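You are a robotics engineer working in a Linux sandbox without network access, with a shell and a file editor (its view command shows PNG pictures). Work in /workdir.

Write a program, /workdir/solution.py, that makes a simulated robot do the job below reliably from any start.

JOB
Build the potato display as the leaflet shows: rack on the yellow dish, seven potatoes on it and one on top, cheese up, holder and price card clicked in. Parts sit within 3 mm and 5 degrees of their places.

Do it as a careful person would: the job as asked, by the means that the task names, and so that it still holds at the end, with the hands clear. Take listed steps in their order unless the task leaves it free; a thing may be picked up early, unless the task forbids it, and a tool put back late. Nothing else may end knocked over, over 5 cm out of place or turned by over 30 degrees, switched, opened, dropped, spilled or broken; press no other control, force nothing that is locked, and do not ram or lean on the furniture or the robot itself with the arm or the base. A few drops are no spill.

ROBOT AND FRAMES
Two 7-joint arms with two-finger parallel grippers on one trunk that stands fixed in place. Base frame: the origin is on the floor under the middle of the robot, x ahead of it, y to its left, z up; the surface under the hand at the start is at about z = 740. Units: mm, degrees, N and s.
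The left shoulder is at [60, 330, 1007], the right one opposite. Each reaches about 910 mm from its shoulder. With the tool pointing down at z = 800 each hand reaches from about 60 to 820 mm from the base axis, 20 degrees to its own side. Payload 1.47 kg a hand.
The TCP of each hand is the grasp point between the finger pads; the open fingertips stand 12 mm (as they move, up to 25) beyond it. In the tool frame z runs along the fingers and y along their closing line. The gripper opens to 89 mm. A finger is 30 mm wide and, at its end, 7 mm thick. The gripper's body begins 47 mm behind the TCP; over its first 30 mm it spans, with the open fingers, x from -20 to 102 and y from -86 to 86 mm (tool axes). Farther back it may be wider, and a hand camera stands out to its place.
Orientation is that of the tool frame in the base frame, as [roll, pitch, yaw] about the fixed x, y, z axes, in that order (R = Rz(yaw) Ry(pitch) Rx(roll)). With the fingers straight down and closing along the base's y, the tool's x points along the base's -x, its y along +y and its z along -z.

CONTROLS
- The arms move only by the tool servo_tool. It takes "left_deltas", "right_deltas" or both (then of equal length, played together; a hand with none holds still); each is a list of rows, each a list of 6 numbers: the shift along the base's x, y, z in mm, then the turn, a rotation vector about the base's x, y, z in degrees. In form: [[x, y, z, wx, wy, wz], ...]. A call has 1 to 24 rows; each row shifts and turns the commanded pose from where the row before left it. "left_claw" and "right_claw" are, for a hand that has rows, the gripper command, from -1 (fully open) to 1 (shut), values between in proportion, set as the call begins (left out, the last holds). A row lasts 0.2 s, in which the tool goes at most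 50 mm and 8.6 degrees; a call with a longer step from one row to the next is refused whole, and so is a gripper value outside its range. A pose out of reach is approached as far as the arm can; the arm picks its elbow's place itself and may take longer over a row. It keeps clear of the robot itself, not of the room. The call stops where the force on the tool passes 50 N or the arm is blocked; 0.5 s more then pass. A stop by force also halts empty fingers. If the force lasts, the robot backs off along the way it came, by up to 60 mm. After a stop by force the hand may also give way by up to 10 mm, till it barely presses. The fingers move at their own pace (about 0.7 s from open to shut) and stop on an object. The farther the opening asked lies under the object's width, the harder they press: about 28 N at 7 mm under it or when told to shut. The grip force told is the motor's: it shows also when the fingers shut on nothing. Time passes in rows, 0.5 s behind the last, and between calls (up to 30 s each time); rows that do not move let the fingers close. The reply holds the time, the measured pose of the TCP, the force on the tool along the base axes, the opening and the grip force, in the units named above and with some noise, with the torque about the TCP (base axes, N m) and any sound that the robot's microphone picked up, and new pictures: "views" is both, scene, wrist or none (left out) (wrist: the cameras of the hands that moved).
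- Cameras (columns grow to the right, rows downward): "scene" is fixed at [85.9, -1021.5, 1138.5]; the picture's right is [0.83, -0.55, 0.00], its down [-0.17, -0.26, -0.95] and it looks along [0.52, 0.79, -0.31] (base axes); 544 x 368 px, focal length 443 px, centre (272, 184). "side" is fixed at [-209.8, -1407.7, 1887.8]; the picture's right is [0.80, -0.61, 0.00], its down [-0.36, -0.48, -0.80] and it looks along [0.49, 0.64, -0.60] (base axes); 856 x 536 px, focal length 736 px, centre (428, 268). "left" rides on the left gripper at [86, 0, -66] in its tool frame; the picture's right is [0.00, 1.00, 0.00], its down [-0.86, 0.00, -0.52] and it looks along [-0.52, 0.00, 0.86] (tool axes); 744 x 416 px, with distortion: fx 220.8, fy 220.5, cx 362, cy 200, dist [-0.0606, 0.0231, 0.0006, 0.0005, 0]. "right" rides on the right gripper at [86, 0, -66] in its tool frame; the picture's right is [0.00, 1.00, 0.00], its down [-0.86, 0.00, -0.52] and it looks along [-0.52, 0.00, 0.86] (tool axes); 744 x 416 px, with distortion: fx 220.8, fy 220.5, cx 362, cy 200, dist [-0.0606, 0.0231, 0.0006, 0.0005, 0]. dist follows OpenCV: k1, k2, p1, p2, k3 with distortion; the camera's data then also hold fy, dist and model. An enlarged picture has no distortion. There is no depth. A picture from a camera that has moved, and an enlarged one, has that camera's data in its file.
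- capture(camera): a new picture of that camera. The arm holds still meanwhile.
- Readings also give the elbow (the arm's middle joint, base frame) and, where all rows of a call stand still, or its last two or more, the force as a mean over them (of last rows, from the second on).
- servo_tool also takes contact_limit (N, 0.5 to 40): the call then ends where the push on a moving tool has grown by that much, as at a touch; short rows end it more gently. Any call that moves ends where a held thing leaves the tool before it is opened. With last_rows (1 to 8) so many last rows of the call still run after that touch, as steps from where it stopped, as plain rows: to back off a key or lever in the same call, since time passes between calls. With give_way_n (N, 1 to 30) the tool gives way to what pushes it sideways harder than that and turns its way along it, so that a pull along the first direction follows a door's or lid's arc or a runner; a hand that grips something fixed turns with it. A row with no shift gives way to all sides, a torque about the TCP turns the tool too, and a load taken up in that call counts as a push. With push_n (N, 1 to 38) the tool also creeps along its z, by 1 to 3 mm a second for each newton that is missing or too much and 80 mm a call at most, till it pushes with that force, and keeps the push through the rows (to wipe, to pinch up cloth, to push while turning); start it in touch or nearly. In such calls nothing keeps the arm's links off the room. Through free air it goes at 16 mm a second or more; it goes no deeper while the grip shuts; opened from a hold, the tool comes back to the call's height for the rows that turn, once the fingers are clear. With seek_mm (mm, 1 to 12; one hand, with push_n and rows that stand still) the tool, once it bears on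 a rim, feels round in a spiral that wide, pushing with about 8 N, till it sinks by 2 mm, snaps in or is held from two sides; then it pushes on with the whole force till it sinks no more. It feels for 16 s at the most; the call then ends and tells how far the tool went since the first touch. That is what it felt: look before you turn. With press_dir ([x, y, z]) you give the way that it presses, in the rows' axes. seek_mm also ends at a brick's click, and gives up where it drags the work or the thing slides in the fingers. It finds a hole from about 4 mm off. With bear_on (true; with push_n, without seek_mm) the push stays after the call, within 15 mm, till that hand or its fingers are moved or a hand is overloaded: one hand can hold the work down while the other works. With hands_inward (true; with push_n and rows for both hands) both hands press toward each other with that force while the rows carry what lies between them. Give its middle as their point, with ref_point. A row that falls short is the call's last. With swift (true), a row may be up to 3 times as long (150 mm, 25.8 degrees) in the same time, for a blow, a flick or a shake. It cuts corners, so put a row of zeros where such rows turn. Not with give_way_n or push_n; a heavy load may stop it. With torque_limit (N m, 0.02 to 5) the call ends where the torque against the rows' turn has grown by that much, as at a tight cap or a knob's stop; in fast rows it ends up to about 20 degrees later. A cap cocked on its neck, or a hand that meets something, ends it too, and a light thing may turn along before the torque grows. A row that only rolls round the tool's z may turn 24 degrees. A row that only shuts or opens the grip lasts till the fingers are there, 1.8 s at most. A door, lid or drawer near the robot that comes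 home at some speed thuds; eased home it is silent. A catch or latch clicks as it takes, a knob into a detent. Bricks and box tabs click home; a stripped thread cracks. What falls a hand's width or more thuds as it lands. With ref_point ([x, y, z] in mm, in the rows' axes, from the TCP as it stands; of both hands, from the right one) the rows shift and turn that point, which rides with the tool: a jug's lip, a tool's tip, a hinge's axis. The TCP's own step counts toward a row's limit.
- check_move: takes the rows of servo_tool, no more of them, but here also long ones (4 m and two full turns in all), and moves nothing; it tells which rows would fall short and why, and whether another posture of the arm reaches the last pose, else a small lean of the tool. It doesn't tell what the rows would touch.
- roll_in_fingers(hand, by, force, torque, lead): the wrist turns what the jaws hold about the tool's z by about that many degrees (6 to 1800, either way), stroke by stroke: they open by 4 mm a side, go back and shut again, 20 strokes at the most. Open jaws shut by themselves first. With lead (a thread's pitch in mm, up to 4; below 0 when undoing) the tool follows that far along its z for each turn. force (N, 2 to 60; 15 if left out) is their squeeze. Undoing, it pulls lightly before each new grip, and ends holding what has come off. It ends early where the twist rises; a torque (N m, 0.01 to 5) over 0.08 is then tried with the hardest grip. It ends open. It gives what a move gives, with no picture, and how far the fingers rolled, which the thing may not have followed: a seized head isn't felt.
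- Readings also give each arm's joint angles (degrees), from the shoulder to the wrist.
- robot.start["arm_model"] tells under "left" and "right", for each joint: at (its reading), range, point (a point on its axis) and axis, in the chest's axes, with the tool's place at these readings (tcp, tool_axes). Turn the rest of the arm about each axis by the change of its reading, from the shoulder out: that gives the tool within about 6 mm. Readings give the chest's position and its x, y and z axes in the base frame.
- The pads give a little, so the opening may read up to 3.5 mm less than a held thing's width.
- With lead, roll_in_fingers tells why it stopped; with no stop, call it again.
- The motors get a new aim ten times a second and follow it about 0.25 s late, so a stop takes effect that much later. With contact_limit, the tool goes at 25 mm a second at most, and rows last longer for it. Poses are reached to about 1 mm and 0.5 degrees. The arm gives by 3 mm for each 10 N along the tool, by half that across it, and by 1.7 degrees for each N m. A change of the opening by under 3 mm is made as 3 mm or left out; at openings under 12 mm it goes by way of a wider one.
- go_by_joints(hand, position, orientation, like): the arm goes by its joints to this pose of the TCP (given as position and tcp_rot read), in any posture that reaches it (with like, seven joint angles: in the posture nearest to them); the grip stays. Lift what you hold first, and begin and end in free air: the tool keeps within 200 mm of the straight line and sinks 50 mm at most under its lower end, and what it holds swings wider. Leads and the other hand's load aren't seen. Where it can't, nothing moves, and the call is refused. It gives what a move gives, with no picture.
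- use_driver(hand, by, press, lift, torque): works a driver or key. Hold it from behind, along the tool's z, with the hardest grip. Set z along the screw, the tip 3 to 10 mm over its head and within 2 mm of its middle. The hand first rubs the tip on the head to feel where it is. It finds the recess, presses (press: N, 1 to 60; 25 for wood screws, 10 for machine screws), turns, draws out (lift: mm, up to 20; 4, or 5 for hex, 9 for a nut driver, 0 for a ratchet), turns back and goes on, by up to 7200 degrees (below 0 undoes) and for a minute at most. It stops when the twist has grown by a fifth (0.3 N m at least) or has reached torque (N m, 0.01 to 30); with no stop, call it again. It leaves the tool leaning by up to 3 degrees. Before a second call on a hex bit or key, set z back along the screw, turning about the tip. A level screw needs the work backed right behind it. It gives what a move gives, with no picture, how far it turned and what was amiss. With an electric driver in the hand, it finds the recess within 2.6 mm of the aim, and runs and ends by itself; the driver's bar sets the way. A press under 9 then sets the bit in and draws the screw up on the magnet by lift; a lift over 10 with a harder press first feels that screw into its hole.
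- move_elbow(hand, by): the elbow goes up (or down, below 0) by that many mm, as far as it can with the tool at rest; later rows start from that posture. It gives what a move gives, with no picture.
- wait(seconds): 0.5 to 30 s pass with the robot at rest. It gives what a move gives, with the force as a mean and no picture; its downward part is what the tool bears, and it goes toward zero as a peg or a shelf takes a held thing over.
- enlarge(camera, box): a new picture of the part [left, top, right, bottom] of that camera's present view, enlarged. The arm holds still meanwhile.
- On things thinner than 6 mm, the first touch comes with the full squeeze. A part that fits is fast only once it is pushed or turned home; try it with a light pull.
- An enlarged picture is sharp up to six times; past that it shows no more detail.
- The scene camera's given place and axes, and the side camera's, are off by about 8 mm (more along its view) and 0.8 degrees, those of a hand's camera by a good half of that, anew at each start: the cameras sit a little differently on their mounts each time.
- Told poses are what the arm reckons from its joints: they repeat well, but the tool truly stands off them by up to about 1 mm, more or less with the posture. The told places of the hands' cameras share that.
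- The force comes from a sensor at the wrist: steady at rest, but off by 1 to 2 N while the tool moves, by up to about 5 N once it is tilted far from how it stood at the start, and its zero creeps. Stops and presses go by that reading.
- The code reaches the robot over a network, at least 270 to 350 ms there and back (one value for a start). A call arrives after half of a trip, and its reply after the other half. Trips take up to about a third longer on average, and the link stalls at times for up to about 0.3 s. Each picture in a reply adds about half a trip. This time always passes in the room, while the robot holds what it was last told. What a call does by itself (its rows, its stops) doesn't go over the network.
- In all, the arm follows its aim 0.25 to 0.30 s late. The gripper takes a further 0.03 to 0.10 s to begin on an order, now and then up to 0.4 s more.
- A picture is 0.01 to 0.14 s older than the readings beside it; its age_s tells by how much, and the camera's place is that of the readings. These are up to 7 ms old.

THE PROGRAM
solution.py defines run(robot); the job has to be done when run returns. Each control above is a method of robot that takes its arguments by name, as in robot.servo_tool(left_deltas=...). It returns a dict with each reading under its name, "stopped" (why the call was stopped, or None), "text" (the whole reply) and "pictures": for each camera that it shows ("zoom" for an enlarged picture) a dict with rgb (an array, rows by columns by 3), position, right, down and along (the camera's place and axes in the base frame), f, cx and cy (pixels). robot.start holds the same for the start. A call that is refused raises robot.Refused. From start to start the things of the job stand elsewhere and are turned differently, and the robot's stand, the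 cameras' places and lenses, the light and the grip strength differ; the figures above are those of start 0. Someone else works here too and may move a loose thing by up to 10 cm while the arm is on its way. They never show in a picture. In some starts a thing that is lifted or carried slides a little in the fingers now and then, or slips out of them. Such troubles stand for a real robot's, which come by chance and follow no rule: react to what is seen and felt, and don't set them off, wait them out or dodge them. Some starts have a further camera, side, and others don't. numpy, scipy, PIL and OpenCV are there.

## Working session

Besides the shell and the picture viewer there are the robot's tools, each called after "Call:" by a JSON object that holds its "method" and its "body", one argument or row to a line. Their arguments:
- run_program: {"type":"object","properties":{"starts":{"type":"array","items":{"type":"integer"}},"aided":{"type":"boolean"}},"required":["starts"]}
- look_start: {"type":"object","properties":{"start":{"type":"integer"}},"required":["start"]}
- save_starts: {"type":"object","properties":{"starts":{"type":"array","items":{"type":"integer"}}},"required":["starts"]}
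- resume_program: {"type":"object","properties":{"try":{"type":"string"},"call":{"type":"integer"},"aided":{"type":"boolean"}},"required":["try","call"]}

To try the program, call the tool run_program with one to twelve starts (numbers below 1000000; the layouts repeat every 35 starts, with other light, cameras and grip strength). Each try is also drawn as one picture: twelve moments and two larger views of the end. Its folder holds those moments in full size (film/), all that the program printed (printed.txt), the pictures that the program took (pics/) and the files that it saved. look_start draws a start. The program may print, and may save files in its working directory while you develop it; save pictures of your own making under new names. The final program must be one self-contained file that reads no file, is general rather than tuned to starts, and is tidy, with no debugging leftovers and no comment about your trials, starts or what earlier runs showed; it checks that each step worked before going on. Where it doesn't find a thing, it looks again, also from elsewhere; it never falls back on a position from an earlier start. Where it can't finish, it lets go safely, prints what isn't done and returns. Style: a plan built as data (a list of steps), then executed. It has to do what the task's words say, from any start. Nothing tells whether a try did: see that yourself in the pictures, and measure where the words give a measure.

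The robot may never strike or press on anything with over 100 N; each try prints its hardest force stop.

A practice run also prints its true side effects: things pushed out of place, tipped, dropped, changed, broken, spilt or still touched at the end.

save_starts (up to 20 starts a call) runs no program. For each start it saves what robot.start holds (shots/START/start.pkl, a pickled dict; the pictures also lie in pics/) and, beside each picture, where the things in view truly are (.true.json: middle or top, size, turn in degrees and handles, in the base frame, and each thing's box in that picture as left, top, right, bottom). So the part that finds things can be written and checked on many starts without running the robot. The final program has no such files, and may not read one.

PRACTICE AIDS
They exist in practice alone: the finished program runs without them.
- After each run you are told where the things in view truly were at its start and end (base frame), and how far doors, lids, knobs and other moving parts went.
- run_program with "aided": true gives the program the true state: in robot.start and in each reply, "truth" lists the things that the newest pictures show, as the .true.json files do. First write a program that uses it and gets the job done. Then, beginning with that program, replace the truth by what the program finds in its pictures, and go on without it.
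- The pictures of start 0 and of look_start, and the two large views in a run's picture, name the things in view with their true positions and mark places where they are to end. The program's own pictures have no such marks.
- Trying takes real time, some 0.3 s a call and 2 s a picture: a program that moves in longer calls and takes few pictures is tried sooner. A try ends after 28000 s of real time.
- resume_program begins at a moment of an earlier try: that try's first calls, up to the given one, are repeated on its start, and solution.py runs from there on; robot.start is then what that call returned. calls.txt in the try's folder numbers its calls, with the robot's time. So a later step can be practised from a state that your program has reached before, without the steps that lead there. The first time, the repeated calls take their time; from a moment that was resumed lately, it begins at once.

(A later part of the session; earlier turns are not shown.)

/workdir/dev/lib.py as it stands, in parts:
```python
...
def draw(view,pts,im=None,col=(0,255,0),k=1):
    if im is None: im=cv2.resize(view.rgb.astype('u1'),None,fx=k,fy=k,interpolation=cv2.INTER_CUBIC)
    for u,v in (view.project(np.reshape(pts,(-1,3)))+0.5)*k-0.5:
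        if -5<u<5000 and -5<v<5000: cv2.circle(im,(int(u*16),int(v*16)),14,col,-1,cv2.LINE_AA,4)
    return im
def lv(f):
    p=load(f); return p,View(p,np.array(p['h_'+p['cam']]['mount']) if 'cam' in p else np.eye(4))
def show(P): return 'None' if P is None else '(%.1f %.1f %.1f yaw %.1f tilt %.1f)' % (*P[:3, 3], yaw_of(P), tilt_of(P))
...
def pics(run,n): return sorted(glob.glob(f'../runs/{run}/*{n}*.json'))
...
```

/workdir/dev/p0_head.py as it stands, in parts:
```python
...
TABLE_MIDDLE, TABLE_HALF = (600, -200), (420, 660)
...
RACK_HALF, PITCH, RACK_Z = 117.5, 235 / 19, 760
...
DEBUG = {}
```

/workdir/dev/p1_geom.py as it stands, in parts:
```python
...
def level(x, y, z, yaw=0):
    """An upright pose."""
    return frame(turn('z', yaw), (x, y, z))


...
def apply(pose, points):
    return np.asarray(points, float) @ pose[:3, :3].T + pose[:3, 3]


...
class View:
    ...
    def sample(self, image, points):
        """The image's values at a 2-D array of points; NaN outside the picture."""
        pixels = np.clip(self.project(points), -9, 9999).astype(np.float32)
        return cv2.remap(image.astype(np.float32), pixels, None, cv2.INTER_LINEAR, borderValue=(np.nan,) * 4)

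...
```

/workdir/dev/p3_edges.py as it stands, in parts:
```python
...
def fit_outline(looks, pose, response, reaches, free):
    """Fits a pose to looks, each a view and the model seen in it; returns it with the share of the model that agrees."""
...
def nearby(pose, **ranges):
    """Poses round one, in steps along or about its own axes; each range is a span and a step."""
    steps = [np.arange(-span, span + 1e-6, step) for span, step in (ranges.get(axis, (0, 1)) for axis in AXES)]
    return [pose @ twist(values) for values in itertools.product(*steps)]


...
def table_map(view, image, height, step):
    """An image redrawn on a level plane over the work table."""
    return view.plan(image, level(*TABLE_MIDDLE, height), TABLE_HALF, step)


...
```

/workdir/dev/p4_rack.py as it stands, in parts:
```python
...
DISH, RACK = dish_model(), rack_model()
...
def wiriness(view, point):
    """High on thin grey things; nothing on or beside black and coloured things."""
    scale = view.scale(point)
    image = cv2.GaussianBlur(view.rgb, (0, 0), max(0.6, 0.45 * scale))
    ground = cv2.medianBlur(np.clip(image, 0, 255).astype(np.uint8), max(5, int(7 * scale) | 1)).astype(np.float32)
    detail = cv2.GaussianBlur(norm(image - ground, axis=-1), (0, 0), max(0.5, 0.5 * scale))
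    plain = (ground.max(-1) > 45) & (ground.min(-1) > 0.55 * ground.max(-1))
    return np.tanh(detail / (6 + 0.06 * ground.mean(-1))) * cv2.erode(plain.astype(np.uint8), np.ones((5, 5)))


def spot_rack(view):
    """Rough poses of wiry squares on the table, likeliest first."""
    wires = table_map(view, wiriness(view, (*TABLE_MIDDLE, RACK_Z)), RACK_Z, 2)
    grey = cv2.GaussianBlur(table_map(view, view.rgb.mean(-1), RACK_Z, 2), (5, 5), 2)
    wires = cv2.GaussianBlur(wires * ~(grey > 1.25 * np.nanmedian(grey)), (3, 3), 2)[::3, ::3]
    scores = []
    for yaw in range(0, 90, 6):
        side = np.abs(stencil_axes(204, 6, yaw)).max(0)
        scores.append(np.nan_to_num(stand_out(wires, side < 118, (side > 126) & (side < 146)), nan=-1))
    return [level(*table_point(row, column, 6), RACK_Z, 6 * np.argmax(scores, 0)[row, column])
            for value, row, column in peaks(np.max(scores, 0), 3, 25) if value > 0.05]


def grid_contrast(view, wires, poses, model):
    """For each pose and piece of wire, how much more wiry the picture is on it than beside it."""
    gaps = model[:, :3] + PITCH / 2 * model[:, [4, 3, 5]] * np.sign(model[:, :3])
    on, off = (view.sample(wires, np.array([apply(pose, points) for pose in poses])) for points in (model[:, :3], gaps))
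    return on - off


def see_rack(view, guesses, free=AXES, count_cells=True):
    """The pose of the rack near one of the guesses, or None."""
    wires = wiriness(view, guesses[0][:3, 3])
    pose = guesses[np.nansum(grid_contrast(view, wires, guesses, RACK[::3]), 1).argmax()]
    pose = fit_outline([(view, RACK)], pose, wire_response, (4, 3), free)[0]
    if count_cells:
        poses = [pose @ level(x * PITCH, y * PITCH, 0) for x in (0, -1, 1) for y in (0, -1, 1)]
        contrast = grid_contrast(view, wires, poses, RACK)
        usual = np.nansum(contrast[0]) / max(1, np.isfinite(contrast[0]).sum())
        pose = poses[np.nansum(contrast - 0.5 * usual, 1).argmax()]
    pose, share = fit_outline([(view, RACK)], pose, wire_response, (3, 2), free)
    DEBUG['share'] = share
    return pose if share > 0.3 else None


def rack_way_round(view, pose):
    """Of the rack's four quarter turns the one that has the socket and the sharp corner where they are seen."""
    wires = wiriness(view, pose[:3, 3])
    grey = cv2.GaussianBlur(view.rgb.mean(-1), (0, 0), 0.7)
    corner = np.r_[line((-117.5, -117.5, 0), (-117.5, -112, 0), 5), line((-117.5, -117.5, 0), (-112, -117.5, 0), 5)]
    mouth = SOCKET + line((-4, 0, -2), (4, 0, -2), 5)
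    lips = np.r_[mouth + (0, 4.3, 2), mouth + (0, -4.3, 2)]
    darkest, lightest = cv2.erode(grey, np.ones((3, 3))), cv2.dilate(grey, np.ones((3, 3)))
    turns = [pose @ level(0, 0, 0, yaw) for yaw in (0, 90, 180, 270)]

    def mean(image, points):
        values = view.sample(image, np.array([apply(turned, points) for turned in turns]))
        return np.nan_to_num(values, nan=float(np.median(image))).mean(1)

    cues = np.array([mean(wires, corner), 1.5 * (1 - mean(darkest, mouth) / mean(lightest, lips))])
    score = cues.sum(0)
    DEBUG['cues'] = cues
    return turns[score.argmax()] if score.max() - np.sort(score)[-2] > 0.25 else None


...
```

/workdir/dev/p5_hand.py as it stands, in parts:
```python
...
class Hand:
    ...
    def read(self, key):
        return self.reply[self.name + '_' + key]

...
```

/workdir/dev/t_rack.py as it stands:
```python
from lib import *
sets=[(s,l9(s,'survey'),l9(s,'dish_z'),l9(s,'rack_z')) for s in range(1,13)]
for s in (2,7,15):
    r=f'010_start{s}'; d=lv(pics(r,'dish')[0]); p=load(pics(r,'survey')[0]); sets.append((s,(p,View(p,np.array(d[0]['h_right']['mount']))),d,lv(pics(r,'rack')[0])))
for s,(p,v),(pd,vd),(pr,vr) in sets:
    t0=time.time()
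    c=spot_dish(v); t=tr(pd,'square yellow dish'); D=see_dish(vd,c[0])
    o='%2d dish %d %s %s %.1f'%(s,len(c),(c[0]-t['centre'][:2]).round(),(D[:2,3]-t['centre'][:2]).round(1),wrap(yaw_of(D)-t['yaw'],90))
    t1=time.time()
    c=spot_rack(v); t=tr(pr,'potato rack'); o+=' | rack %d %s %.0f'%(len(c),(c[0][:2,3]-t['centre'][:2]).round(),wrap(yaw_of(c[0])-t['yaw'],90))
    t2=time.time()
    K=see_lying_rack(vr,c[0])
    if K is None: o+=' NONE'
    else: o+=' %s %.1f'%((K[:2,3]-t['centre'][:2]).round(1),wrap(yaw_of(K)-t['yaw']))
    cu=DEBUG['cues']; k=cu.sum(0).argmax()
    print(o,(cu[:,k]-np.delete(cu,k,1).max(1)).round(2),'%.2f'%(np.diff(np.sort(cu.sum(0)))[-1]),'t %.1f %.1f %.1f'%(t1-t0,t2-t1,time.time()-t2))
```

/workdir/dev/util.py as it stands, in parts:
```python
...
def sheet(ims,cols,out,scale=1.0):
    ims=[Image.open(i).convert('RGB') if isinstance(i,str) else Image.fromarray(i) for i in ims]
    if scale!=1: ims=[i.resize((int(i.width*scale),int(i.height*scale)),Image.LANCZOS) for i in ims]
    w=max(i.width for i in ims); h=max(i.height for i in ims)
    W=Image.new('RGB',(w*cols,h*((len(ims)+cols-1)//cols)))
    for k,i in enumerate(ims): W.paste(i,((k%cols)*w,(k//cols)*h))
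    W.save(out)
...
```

```bash
cd /workdir/runs/011_start0; head -150 log.txt | cut -c1-200; tail -1 log.txt; wc -l /workdir/dev/p*.py
```

```text
ACT left camera calibrated #0 0s
    002_loosepotato_lz see_potato None 0 T(476 61 764 yaw -179 tilt 0)
    003_loosepotato_lz see_potato (479.4 55.8 785.2 yaw -179.3 tilt 0.8) 36 T(476 61 764 yaw -179 tilt 0)
    004_calibrate_lz see_potato (474.4 54.1 783.5 yaw -178.9 tilt 0.8) 39 T(476 61 764 yaw -179 tilt 0)
    005_calibrate_lz see_potato (478.0 56.4 783.1 yaw -179.2 tilt 0.9) 39 T(476 61 764 yaw -179 tilt 0)
    006_calibrate_lz see_potato (478.8 55.2 784.0 yaw -179.1 tilt 1.0) 37 T(476 61 764 yaw -179 tilt 0)
    007_calibrate_lz see_potato (478.0 56.1 785.3 yaw -179.1 tilt 0.9) 39 T(476 61 764 yaw -179 tilt 0)
    008_calibrate_lz see_potato (475.5 61.1 783.0 yaw -178.9 tilt 0.8) 36 T(476 61 764 yaw -179 tilt 0)
    mount [2.5, 1.6, 1.6, -0.6, -0.8, -0.1] (474.4 57.7 783.8 yaw -179.2 tilt 0.1) 0.12
DONE left camera calibrated #31 50s
ACT right camera calibrated #31 50s
    010_loosepotato_lz see_potato (474.2 57.8 783.3 yaw -179.1 tilt 0.2) 37 T(476 61 764 yaw -179 tilt 0)
    011_calibrate_rz see_potato (480.1 58.5 789.4 yaw -179.6 tilt 0.1) 39 T(476 61 764 yaw -179 tilt 0)
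    012_calibrate_rz see_potato (475.7 63.8 790.4 yaw -179.6 tilt 0.2) 39 T(476 61 764 yaw -179 tilt 0)
    013_calibrate_rz see_potato (475.2 63.8 790.1 yaw -179.6 tilt 0.3) 37 T(476 61 764 yaw -179 tilt 0)
    014_calibrate_rz see_potato (474.4 62.8 790.3 yaw -179.6 tilt 0.2) 37 T(476 61 764 yaw -179 tilt 0)
    015_calibrate_rz see_potato (470.6 61.3 789.6 yaw -179.6 tilt 0.2) 37 T(476 61 764 yaw -179 tilt 0)
    mount [3.5, -0.3, 5.9, -0.2, 0.2, -0.5] (475.2 59.0 785.0 yaw -179.1 tilt 0.1) 0.08
DONE right camera calibrated #60 94s
    017_finddish_rz see_dish (574.8 -185.7 811.4 yaw -93.3 tilt 0.0) 1.00 T(575 -186 776 yaw -93 tilt 0)
DONE dish within reach #67 106s
ACT rack on the dish #67 106s
    019_findrackontable_rz see_rack (471.3 -528.0 760.0 yaw 79.4 tilt 0.0) 0.63 T(471 -529 765 yaw -11 tilt 0)
    020_setrack_rw see_rack (470.7 -528.1 760.0 yaw -10.7 tilt 0.0) 0.68 T(471 -529 765 yaw -11 tilt 0)
    021_setrack_rw see_rack (575.5 -186.7 846.9 yaw -93.5 tilt 0.9) 0.74 T(576 -188 851 yaw -93 tilt 1)
    in hand rack [0.2, -1.0, -1.2, -0.3, 1.0, -0.3]
    022_setrack_rw see_rack (575.0 -186.3 827.8 yaw -93.4 tilt 0.3) 0.68 T(575 -187 832 yaw -93 tilt 0)
    in hand rack [0.1, 0.2, -0.0, 0.2, -0.2, 0.1]
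    023_finddish_rz see_dish (575.0 -185.7 811.6 yaw -93.3 tilt 0.0) 0.85 T(575 -186 776 yaw -93 tilt 0)
    023_finddish_rz see_rack (575.0 -186.3 815.3 yaw -93.2 tilt 0.3) 0.92 T(575 -187 820 yaw -93 tilt 0)
    OFF racksits [0.5, 0.0, -0.2, -0.2, -0.2, 0.1] True
DONE rack on the dish #105 163s
ACT back right potato on the rack #105 163s
    025_loosepotato_lz see_potato (474.1 57.7 783.5 yaw -179.2 tilt 0.2) 39 T(476 61 764 yaw -179 tilt 0)
    026_takepotato_rz see_potato (475.0 59.2 784.8 yaw -179.0 tilt 0.1) 38 T(476 61 764 yaw -179 tilt 0)
    027_setpotato_rw see_rack (575.1 -185.9 815.3 yaw -93.3 tilt 0.0) 0.76 T(575 -187 820 yaw -93 tilt 0)
    028_measurepotato_rz see_potato (643.2 -238.3 901.8 yaw -93.6 tilt 0.3) 32 T(642 -238 881 yaw -94 tilt 0)
    in hand potato [-0.2, 0.5, 0.1, -0.0, -0.2, 0.0]
    ! #138 setpotato 214s r [641.1, -237.6, 851.2] [-1.1, -0.5, 0.9] 52.4 [-16, 33, 31, 96, -20, 56, -65] stopped in row 4 (right hand): the force on the tool changed by as much as was asked; the comm
    029_finddish_rz see_dish (575.0 -185.5 811.6 yaw -93.3 tilt 0.0) 0.89 T(575 -186 776 yaw -93 tilt 0)
    029_finddish_rz see_rack (575.0 -186.1 815.4 yaw -93.2 tilt 0.2) 0.84 T(575 -187 820 yaw -93 tilt 0)
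    030_potatosits_rz see_potato (642.8 -237.9 855.8 yaw -93.5 tilt 0.1) 39 T(641 -237 835 yaw -93 tilt 0)
    OFF potatosits [-0.0, 0.6, -1.0, 0.0, 0.1, -0.3] True
DONE back right potato on the rack #146 224s
ACT back left potato on the rack #146 224s
    032_loosepotato_lz see_potato (477.7 143.9 783.2 yaw 173.8 tilt 0.4) 37 T(479 146 764 yaw 174 tilt 0)
    033_takepotato_rz see_potato (478.2 144.9 784.6 yaw 174.0 tilt 0.0) 36 T(479 146 764 yaw 174 tilt 0)
    034_setpotato_rw see_rack (574.9 -185.6 815.8 yaw -93.3 tilt 0.1) 0.52 T(575 -187 820 yaw -93 tilt 0)
    035_measurepotato_rz see_potato (647.7 -142.5 901.9 yaw -93.3 tilt 0.1) 33 T(646 -142 881 yaw -93 tilt 0)
    in hand potato [-0.4, 0.4, 0.8, 0.1, -0.1, -0.1]
    ! #177 setpotato 273s r [646.1, -141.5, 851.4] [-0.7, -0.2, 0.6] 52.4 [-19, 47, 51, 86, -38, 66, -48] stopped in row 4 (right hand): the force on the tool changed by as much as was asked; the comm
    036_finddish_rz see_dish (575.1 -185.8 811.7 yaw -93.3 tilt 0.0) 0.86 T(575 -186 776 yaw -93 tilt 0)
    036_finddish_rz see_rack (575.0 -186.3 815.5 yaw -93.2 tilt 0.2) 0.79 T(575 -187 820 yaw -93 tilt 0)
    037_potatosits_rz see_potato (648.1 -142.2 855.9 yaw -93.3 tilt 0.2) 39 T(646 -142 835 yaw -93 tilt 0)
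    OFF potatosits [-0.1, 0.5, -1.1, 0.0, -0.2, -0.1] True
DONE back left potato on the rack #185 284s
ACT right potato on the rack #185 284s
    039_loosepotato_lz see_potato (572.4 53.9 782.8 yaw 177.8 tilt 0.2) 39 T(574 57 764 yaw 178 tilt 0)
    040_takepotato_rz see_potato (573.0 55.6 784.8 yaw 178.0 tilt 0.1) 37 T(574 57 764 yaw 178 tilt 0)
    041_setpotato_rw see_rack (575.2 -185.8 815.5 yaw -93.2 tilt 0.1) 0.71 T(575 -187 820 yaw -93 tilt 0)
    042_measurepotato_rz see_potato (571.1 -262.9 901.4 yaw -93.4 tilt 0.2) 33 T(569 -263 880 yaw -93 tilt 0)
    in hand potato [-0.6, 0.4, 0.5, -0.0, -0.2, -0.0]
    ! #218 setpotato 334s r [569.7, -261.6, 850.8] [-0.7, -0.3, 0.4] 52.4 [-52, 37, 68, 114, -41, 58, -51] stopped in row 4 (right hand): the force on the tool changed by as much as was asked; the com
    043_finddish_rz see_dish (575.0 -185.7 811.5 yaw -93.2 tilt 0.0) 0.89 T(575 -186 776 yaw -93 tilt 0)
    043_finddish_rz see_rack (575.0 -186.2 815.3 yaw -93.2 tilt 0.2) 0.72 T(575 -187 820 yaw -93 tilt 0)
    044_potatosits_rz see_potato (570.9 -262.6 855.7 yaw -93.4 tilt 0.1) 39 T(569 -262 835 yaw -93 tilt 0)
    OFF potatosits [-0.5, 0.2, -1.1, -0.1, 0.0, -0.2] True
DONE right potato on the rack #226 344s
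ACT middle potato on the rack #226 344s
    046_loosepotato_lz see_potato (575.1 140.3 783.4 yaw -6.2 tilt 0.8) 37 T(575 140 764 yaw -6 tilt 0)
    047_takepotato_lz see_potato (575.0 140.0 783.8 yaw -6.2 tilt 0.1) 36 T(575 140 764 yaw -6 tilt 0)
    048_measurepotato_lz see_potato (474.0 57.6 834.0 yaw 0.0 tilt 0.6) 34 T(474 57 814 yaw 0 tilt 1)
    in hand potato [0.1, -1.2, 0.4, 0.5, -0.1, 0.1]
    ! #254 setpotato 383s l [473.8, 58.1, 778.7] [0.5, 0.0, 0.0] 52.4 [35, 22, -2, 123, 2, 36, 32] stopped in row 4 (left hand): the force on the tool changed by as much as was asked; the commanded po
    049_takepotato_rz see_potato (475.9 60.8 784.8 yaw 0.1 tilt 0.3) 36 T(475 59 764 yaw 0 tilt 0)
    050_setpotato_rw see_rack (574.8 -186.3 815.1 yaw -93.1 tilt 0.3) 0.43 T(575 -187 820 yaw -93 tilt 0)
    051_measurepotato_rz see_potato (576.2 -186.1 902.2 yaw -93.2 tilt 0.4) 32 T(575 -186 881 yaw -93 tilt 0)
    in hand potato [-0.7, -0.1, 0.0, 0.5, 0.1, -0.0]
    ! #284 setpotato 429s r [572.9, -187.8, 851.6] [-1.2, -0.3, 0.7] 52.4 [-104, -49, 106, 108, 52, 67, 75] stopped in row 4 (right hand): the force on the tool changed by as much as was asked; the co
    052_finddish_rz see_dish (574.9 -185.7 811.4 yaw -93.3 tilt 0.0) 0.89 T(575 -186 776 yaw -93 tilt 0)
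    052_finddish_rz see_rack (574.8 -186.2 815.1 yaw -93.2 tilt 0.3) 0.63 T(575 -187 820 yaw -93 tilt 0)
    053_potatosits_rz see_potato (574.3 -186.7 855.6 yaw -93.3 tilt 0.2) 39 T(573 -186 835 yaw -93 tilt 0)
    OFF potatosits [0.6, -0.5, -1.0, 0.0, -0.2, -0.1] True
DONE middle potato on the rack #292 440s
ACT left potato on the rack #292 440s
    055_loosepotato_lz see_potato (480.2 230.1 783.7 yaw -1.2 tilt 0.2) 39 T(480 229 764 yaw -1 tilt 0)
    056_takepotato_lz see_potato (480.3 229.6 783.8 yaw -1.2 tilt 0.1) 37 T(480 229 764 yaw -1 tilt 0)
    057_measurepotato_lz see_potato (474.4 57.6 834.3 yaw 0.1 tilt 0.5) 34 T(474 57 814 yaw 0 tilt 0)
    in hand potato [0.3, -0.9, 0.1, 0.4, 0.1, 0.1]
    ! #322 setpotato 483s l [474.0, 58.4, 779.4] [0.2, 0.0, 0.5] 52.4 [33, 22, 0, 123, 1, 35, 32] stopped in row 4 (left hand): the force on the tool changed by as much as was asked; the commanded pos
    058_takepotato_rz see_potato (476.5 60.8 784.4 yaw 0.2 tilt 0.3) 34 T(476 59 764 yaw 0 tilt 0)
    059_setpotato_rw see_rack (574.9 -186.0 815.4 yaw -93.2 tilt 0.5) 0.57 T(575 -187 820 yaw -93 tilt 0)
    060_measurepotato_rz see_potato (579.5 -109.7 902.3 yaw -93.1 tilt 0.3) 32 T(578 -109 881 yaw -93 tilt 0)
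    in hand potato [-0.3, 0.1, 0.5, 0.3, 0.2, -0.0]
    061_finddish_rz see_dish (574.8 -186.0 811.6 yaw -93.3 tilt 0.0) 0.88 T(575 -186 776 yaw -93 tilt 0)
    061_finddish_rz see_rack (574.9 -186.5 815.4 yaw -93.2 tilt 0.4) 0.59 T(575 -187 820 yaw -93 tilt 0)
    062_potatosits_rz see_potato (579.0 -108.9 855.6 yaw -93.1 tilt 0.1) 39 T(577 -108 835 yaw -93 tilt 0)
    OFF potatosits [-0.6, -0.3, -1.3, -0.0, -0.1, 0.1] True
DONE left potato on the rack #360 540s
ACT front right potato on the rack #360 540s
    064_loosepotato_lz see_potato (669.9 50.1 782.8 yaw 1.9 tilt 0.2) 34 T(670 50 764 yaw 2 tilt 0)
    065_takepotato_lz see_potato (669.9 50.1 783.9 yaw 1.8 tilt 0.0) 36 T(670 50 764 yaw 2 tilt 0)
    066_measurepotato_lz see_potato (474.8 59.2 833.4 yaw -0.2 tilt 0.4) 35 T(475 59 813 yaw 0 tilt 0)
    in hand potato [0.0, -0.2, -0.2, -0.0, 0.0, 0.1]
    ! #390 setpotato 582s l [474.4, 57.7, 778.8] [0.6, -0.2, -0.1] 52.4 [34, 18, -1, 134, -44, 15, 74] stopped in row 3 (left hand): the force on the tool changed by as much as was asked; the commande
    067_takepotato_rz see_potato (476.3 60.4 784.5 yaw -0.1 tilt 0.2) 37 T(476 59 764 yaw 0 tilt 0)
    068_setpotato_rw see_rack None 0.29 T(575 -187 820 yaw -93 tilt 0)
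  TROUBLE #411 ['x', 'setpotato'] the rack is not where it was
    069_finddish_rz see_dish (575.2 -185.9 811.6 yaw -93.3 tilt 0.0) 0.89 T(575 -186 776 yaw -93 tilt 0)
    069_finddish_rz see_rack (575.3 -186.3 815.4 yaw -93.2 tilt 0.4) 0.57 T(575 -187 820 yaw -93 tilt 0)
    070_potatosits_rz see_potato None 0 T(641 -237 835 yaw -93 tilt 0)
ACT front right potato on the rack #427 646s
    072_loosepotato_lz see_potato (475.4 59.2 783.0 yaw -0.3 tilt 0.3) 39 T(476 59 764 yaw 0 tilt 0)
    073_takepotato_rz see_potato (476.4 60.7 784.6 yaw -0.2 tilt 0.2) 34 T(476 59 764 yaw 0 tilt 0)
    074_setpotato_rw see_rack None 0.29 T(575 -187 820 yaw -93 tilt 0)
  TROUBLE #451 ['x', 'setpotato'] the rack is not where it was
    ! #458 recover 699s r [476.1, 59.8, 778.9] [-1.0, -0.1, 0.5] 52.4 [-84, -63, 110, 99, 65, 68, 7] stopped in row 14 (right hand): the force on the tool changed by as much as was asked; the commande
    075_finddish_rz see_dish (575.1 -186.0 811.6 yaw -93.3 tilt 0.0) 0.90 T(575 -186 776 yaw -93 tilt 0)
    075_finddish_rz see_rack (575.2 -186.4 815.4 yaw -93.2 tilt 0.5) 0.60 T(575 -187 820 yaw -93 tilt 0)
    076_potatosits_rz see_potato None 0 T(641 -237 835 yaw -93 tilt 0)
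ACT front right potato on the rack #467 711s
    078_loosepotato_lz see_potato (476.1 59.9 783.0 yaw -0.8 tilt 0.2) 39 T(476 59 764 yaw -1 tilt 0)
    079_takepotato_rz see_potato (476.9 61.3 784.6 yaw -0.7 tilt 0.2) 37 T(476 59 764 yaw -1 tilt 0)
    080_setpotato_rw see_rack None 0.29 T(575 -187 820 yaw -93 tilt 0)
  TROUBLE #489 ['x', 'setpotato'] the rack is not where it was
    081_finddish_rz see_dish (574.9 -185.7 811.4 yaw -93.3 tilt 0.0) 0.87 T(575 -186 776 yaw -93 tilt 0)
    081_finddish_rz see_rack (575.0 -186.0 815.1 yaw -93.2 tilt 0.4) 0.57 T(575 -187 820 yaw -93 tilt 0)
    082_potatosits_rz see_potato None 0 T(641 -237 835 yaw -93 tilt 0)
ACT front right potato on the rack #505 774s
    084_loosepotato_lz see_potato (476.3 61.5 782.8 yaw -1.1 tilt 0.4) 39 T(477 61 764 yaw -1 tilt 0)
    085_takepotato_rz see_potato (477.5 62.8 784.5 yaw -0.9 tilt 0.2) 36 T(477 61 764 yaw -1 tilt 0)
    086_setpotato_rw see_rack None 0.29 T(575 -187 820 yaw -93 tilt 0)
  TROUBLE #529 ['x', 'setpotato'] the rack is not where it was
    087_finddish_rz see_dish (575.0 -185.9 811.5 yaw -93.2 tilt 0.0) 0.88 T(575 -186 776 yaw -93 tilt 0)
    087_finddish_rz see_rack (587.4 -187.0 815.2 yaw -93.2 tilt 0.6) 0.56 T(575 -187 820 yaw -93 tilt 0)
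    088_potatosits_rz see_potato None 0 T(641 -237 835 yaw -93 tilt 0)
ACT front right potato on the rack #545 839s
    090_loosepotato_lz see_potato (476.3 61.5 783.2 yaw -1.1 tilt 0.3) 39 T(477 61 764 yaw -1 tilt 0)
    091_takepotato_rz see_potato (477.4 63.0 784.7 yaw -1.0 tilt 0.2) 36 T(477 61 764 yaw -1 tilt 0)
    092_setpotato_rw see_rack None 0.29 T(575 -187 820 yaw -93 tilt 0)
  TROUBLE #569 ['x', 'setpotato'] the rack is not where it was
    093_finddish_rz see_dish (575.1 -186.0 811.4 yaw -93.3 tilt 0.0) 0.88 T(575 -186 776 yaw -93 tilt 0)
    093_finddish_rz see_rack (575.2 -186.4 815.1 yaw -93.2 tilt 0.5) 0.57 T(575 -187 820 yaw -93 tilt 0)
    094_potatosits_rz see_potato None 0 T(641 -237 835 yaw -93 tilt 0)
ACT front right potato on the rack #585 902s
    096_loosepotato_lz see_potato (476.0 62.4 783.0 yaw -1.1 tilt 0.3) 39 T(477 61 764 yaw -1 tilt 0)
    097_takepotato_rz see_potato (477.4 63.3 784.6 yaw -0.9 tilt 0.2) 37 T(477 61 764 yaw -1 tilt 0)
    098_setpotato_rw see_rack None 0.28 T(575 -187 820 yaw -93 tilt 0)
  TROUBLE #609 ['x', 'setpotato'] the rack is not where it was
    099_finddish_rz see_dish (574.9 -186.0 811.3 yaw -93.3 tilt 0.0) 0.87 T(575 -186 776 yaw -93 tilt 0)
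real 331 s
   51 /workdir/dev/p0_head.py
  108 /workdir/dev/p1_geom.py
   86 /workdir/dev/p2_potato.py
   12 /workdir/dev/p3_calib.py
  139 /workdir/dev/p3_edges.py
  120 /workdir/dev/p4_rack.py
   65 /workdir/dev/p4_sign.py
  187 /workdir/dev/p5_hand.py
   55 /workdir/dev/p5_moves.py
  504 /workdir/dev/p6_job.py
   47 /workdir/dev/p7_plan.py
 1374 total
```

```bash
cd /workdir/dev; python3 - <<'EOF'
s=open('p4_rack.py').read()
s=s.replace('''    """High on thin grey things; nothing on or beside black and coloured things."""''','''    """High on thin grey things; NaN on and beside black and coloured things."""''')
s=s.replace("    return np.tanh(detail / (6 + 0.06 * ground.mean(-1))) * cv2.erode(plain.astype(np.uint8), np.ones((5, 5)))","    plain = cv2.erode(plain.astype(np.uint8), np.ones((5, 5)))\n    return np.where(plain, np.tanh(detail / (6 + 0.06 * ground.mean(-1))), np.nan)")
s=s.replace("wires = table_map(view, wiriness(view, (*TABLE_MIDDLE, RACK_Z)), RACK_Z, 2)","wires = table_map(view, np.nan_to_num(wiriness(view, (*TABLE_MIDDLE, RACK_Z))), RACK_Z, 2)")
s=s.replace("    wires = wiriness(view, pose[:3, 3])\n    grey","    wires = np.nan_to_num(wiriness(view, pose[:3, 3]))\n    grey")
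a=s.index("    pose = fit_outline([(view, RACK)], pose, wire_response, (4, 3), free)[0]"); b=s.index("def rack_way_round")
s=s[:a]+'''    visible = RACK[np.isfinite(view.sample(wires, apply(pose, RACK[None, :, :3]))[0])]
    if len(visible) < 60:
        return None
    pose = fit_outline([(view, visible)], pose, wire_response, (4, 3), free)[0]
    if count_cells:
        poses = [pose @ level(x * PITCH, y * PITCH, 0) for x in (0, -1, 1) for y in (0, -1, 1)]
        contrast = grid_contrast(view, wires, poses, RACK)
        usual = np.nansum(contrast[0]) / max(1, np.isfinite(contrast[0]).sum())
        pose = poses[np.nansum(contrast - 0.5 * usual, 1).argmax()]
    pose, share = fit_outline([(view, visible)], pose, wire_response, (3, 2), free)
    DEBUG['share'] = share
    return pose if share > 0.4 else None


'''+s[b:]
open('p4_rack.py','w').write(s)
EOF
cat > t6.py <<'EOF'
from lib import *
ims=[]
for f in pics('011_start0','setpotato_rw')+pics('011_start0','finddish')[1:]:
    p,v=lv(f); K=np.array(p['job'].get('rack',p['job']['dish']))
    if 'rack' not in p['job']: continue
    K=level(575,-186.2,815.3,-93.2)
    R=see_rack(v,nearby(K,x=(4,2),y=(4,2)),count_cells='finddish' in f); print(f[-25:],show(R),'%.2f'%DEBUG['share'])
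    if '050_' in f or '068_' in f or '087' in f or '034' in f: 
        w=wiriness(v,K[:3,3]); vis=RACK[np.isfinite(v.sample(w,apply(K,RACK[None,:,:3]))[0])]
        ims.append(draw(v,apply(K,vis[:,:3])))
sheet(ims,2,'../pics/a.png')
EOF
python3 t6.py; python3 t_rack.py 2>&1 | tail -15
```

```text
rt0/027_setpotato_rw.json (575.1 -185.9 815.3 yaw -93.3 tilt 0.0) 0.86
rt0/034_setpotato_rw.json (574.8 -185.6 815.7 yaw -93.4 tilt 0.1) 0.82
rt0/041_setpotato_rw.json (575.2 -185.9 815.5 yaw -93.2 tilt 0.1) 0.88
rt0/050_setpotato_rw.json (574.8 -186.4 815.1 yaw -93.1 tilt 0.2) 0.83
rt0/059_setpotato_rw.json (574.9 -186.0 815.3 yaw -93.2 tilt 0.4) 0.84
rt0/068_setpotato_rw.json (574.8 -186.6 815.3 yaw -93.2 tilt 0.2) 0.87
rt0/074_setpotato_rw.json (574.9 -186.8 815.4 yaw -93.2 tilt 0.1) 0.86
rt0/080_setpotato_rw.json (574.9 -186.6 815.6 yaw -93.2 tilt 0.1) 0.88
rt0/086_setpotato_rw.json (575.2 -186.7 815.2 yaw -93.2 tilt 0.1) 0.85
rt0/092_setpotato_rw.json (574.8 -186.8 815.7 yaw -93.1 tilt 0.1) 0.88
rt0/098_setpotato_rw.json (575.0 -186.8 815.6 yaw -93.2 tilt 0.1) 0.85
Traceback (most recent call last):
  File "/workdir/dev/t_rack.py", line 8, in <module>
    o='%2d dish %d %s %s %.1f'%(s,len(c),(c[0]-t['centre'][:2]).round(),(D[:2,3]-t['centre'][:2]).round(1),wrap(yaw_of(D)-t['yaw'],90))
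                                          ~~~~^~~~~~~~~~~~~~~~
ValueError: operands could not be broadcast together with shapes (4,4) (2,) Traceback (most recent call last):
  File "/workdir/dev/t6.py", line 4, in <module>
    p,v=lv(f); K=np.array(p['job'].get('rack',p['job']['dish']))
                                              ~~~~~~~~^^^^^^^^
KeyError: 'dish'
```

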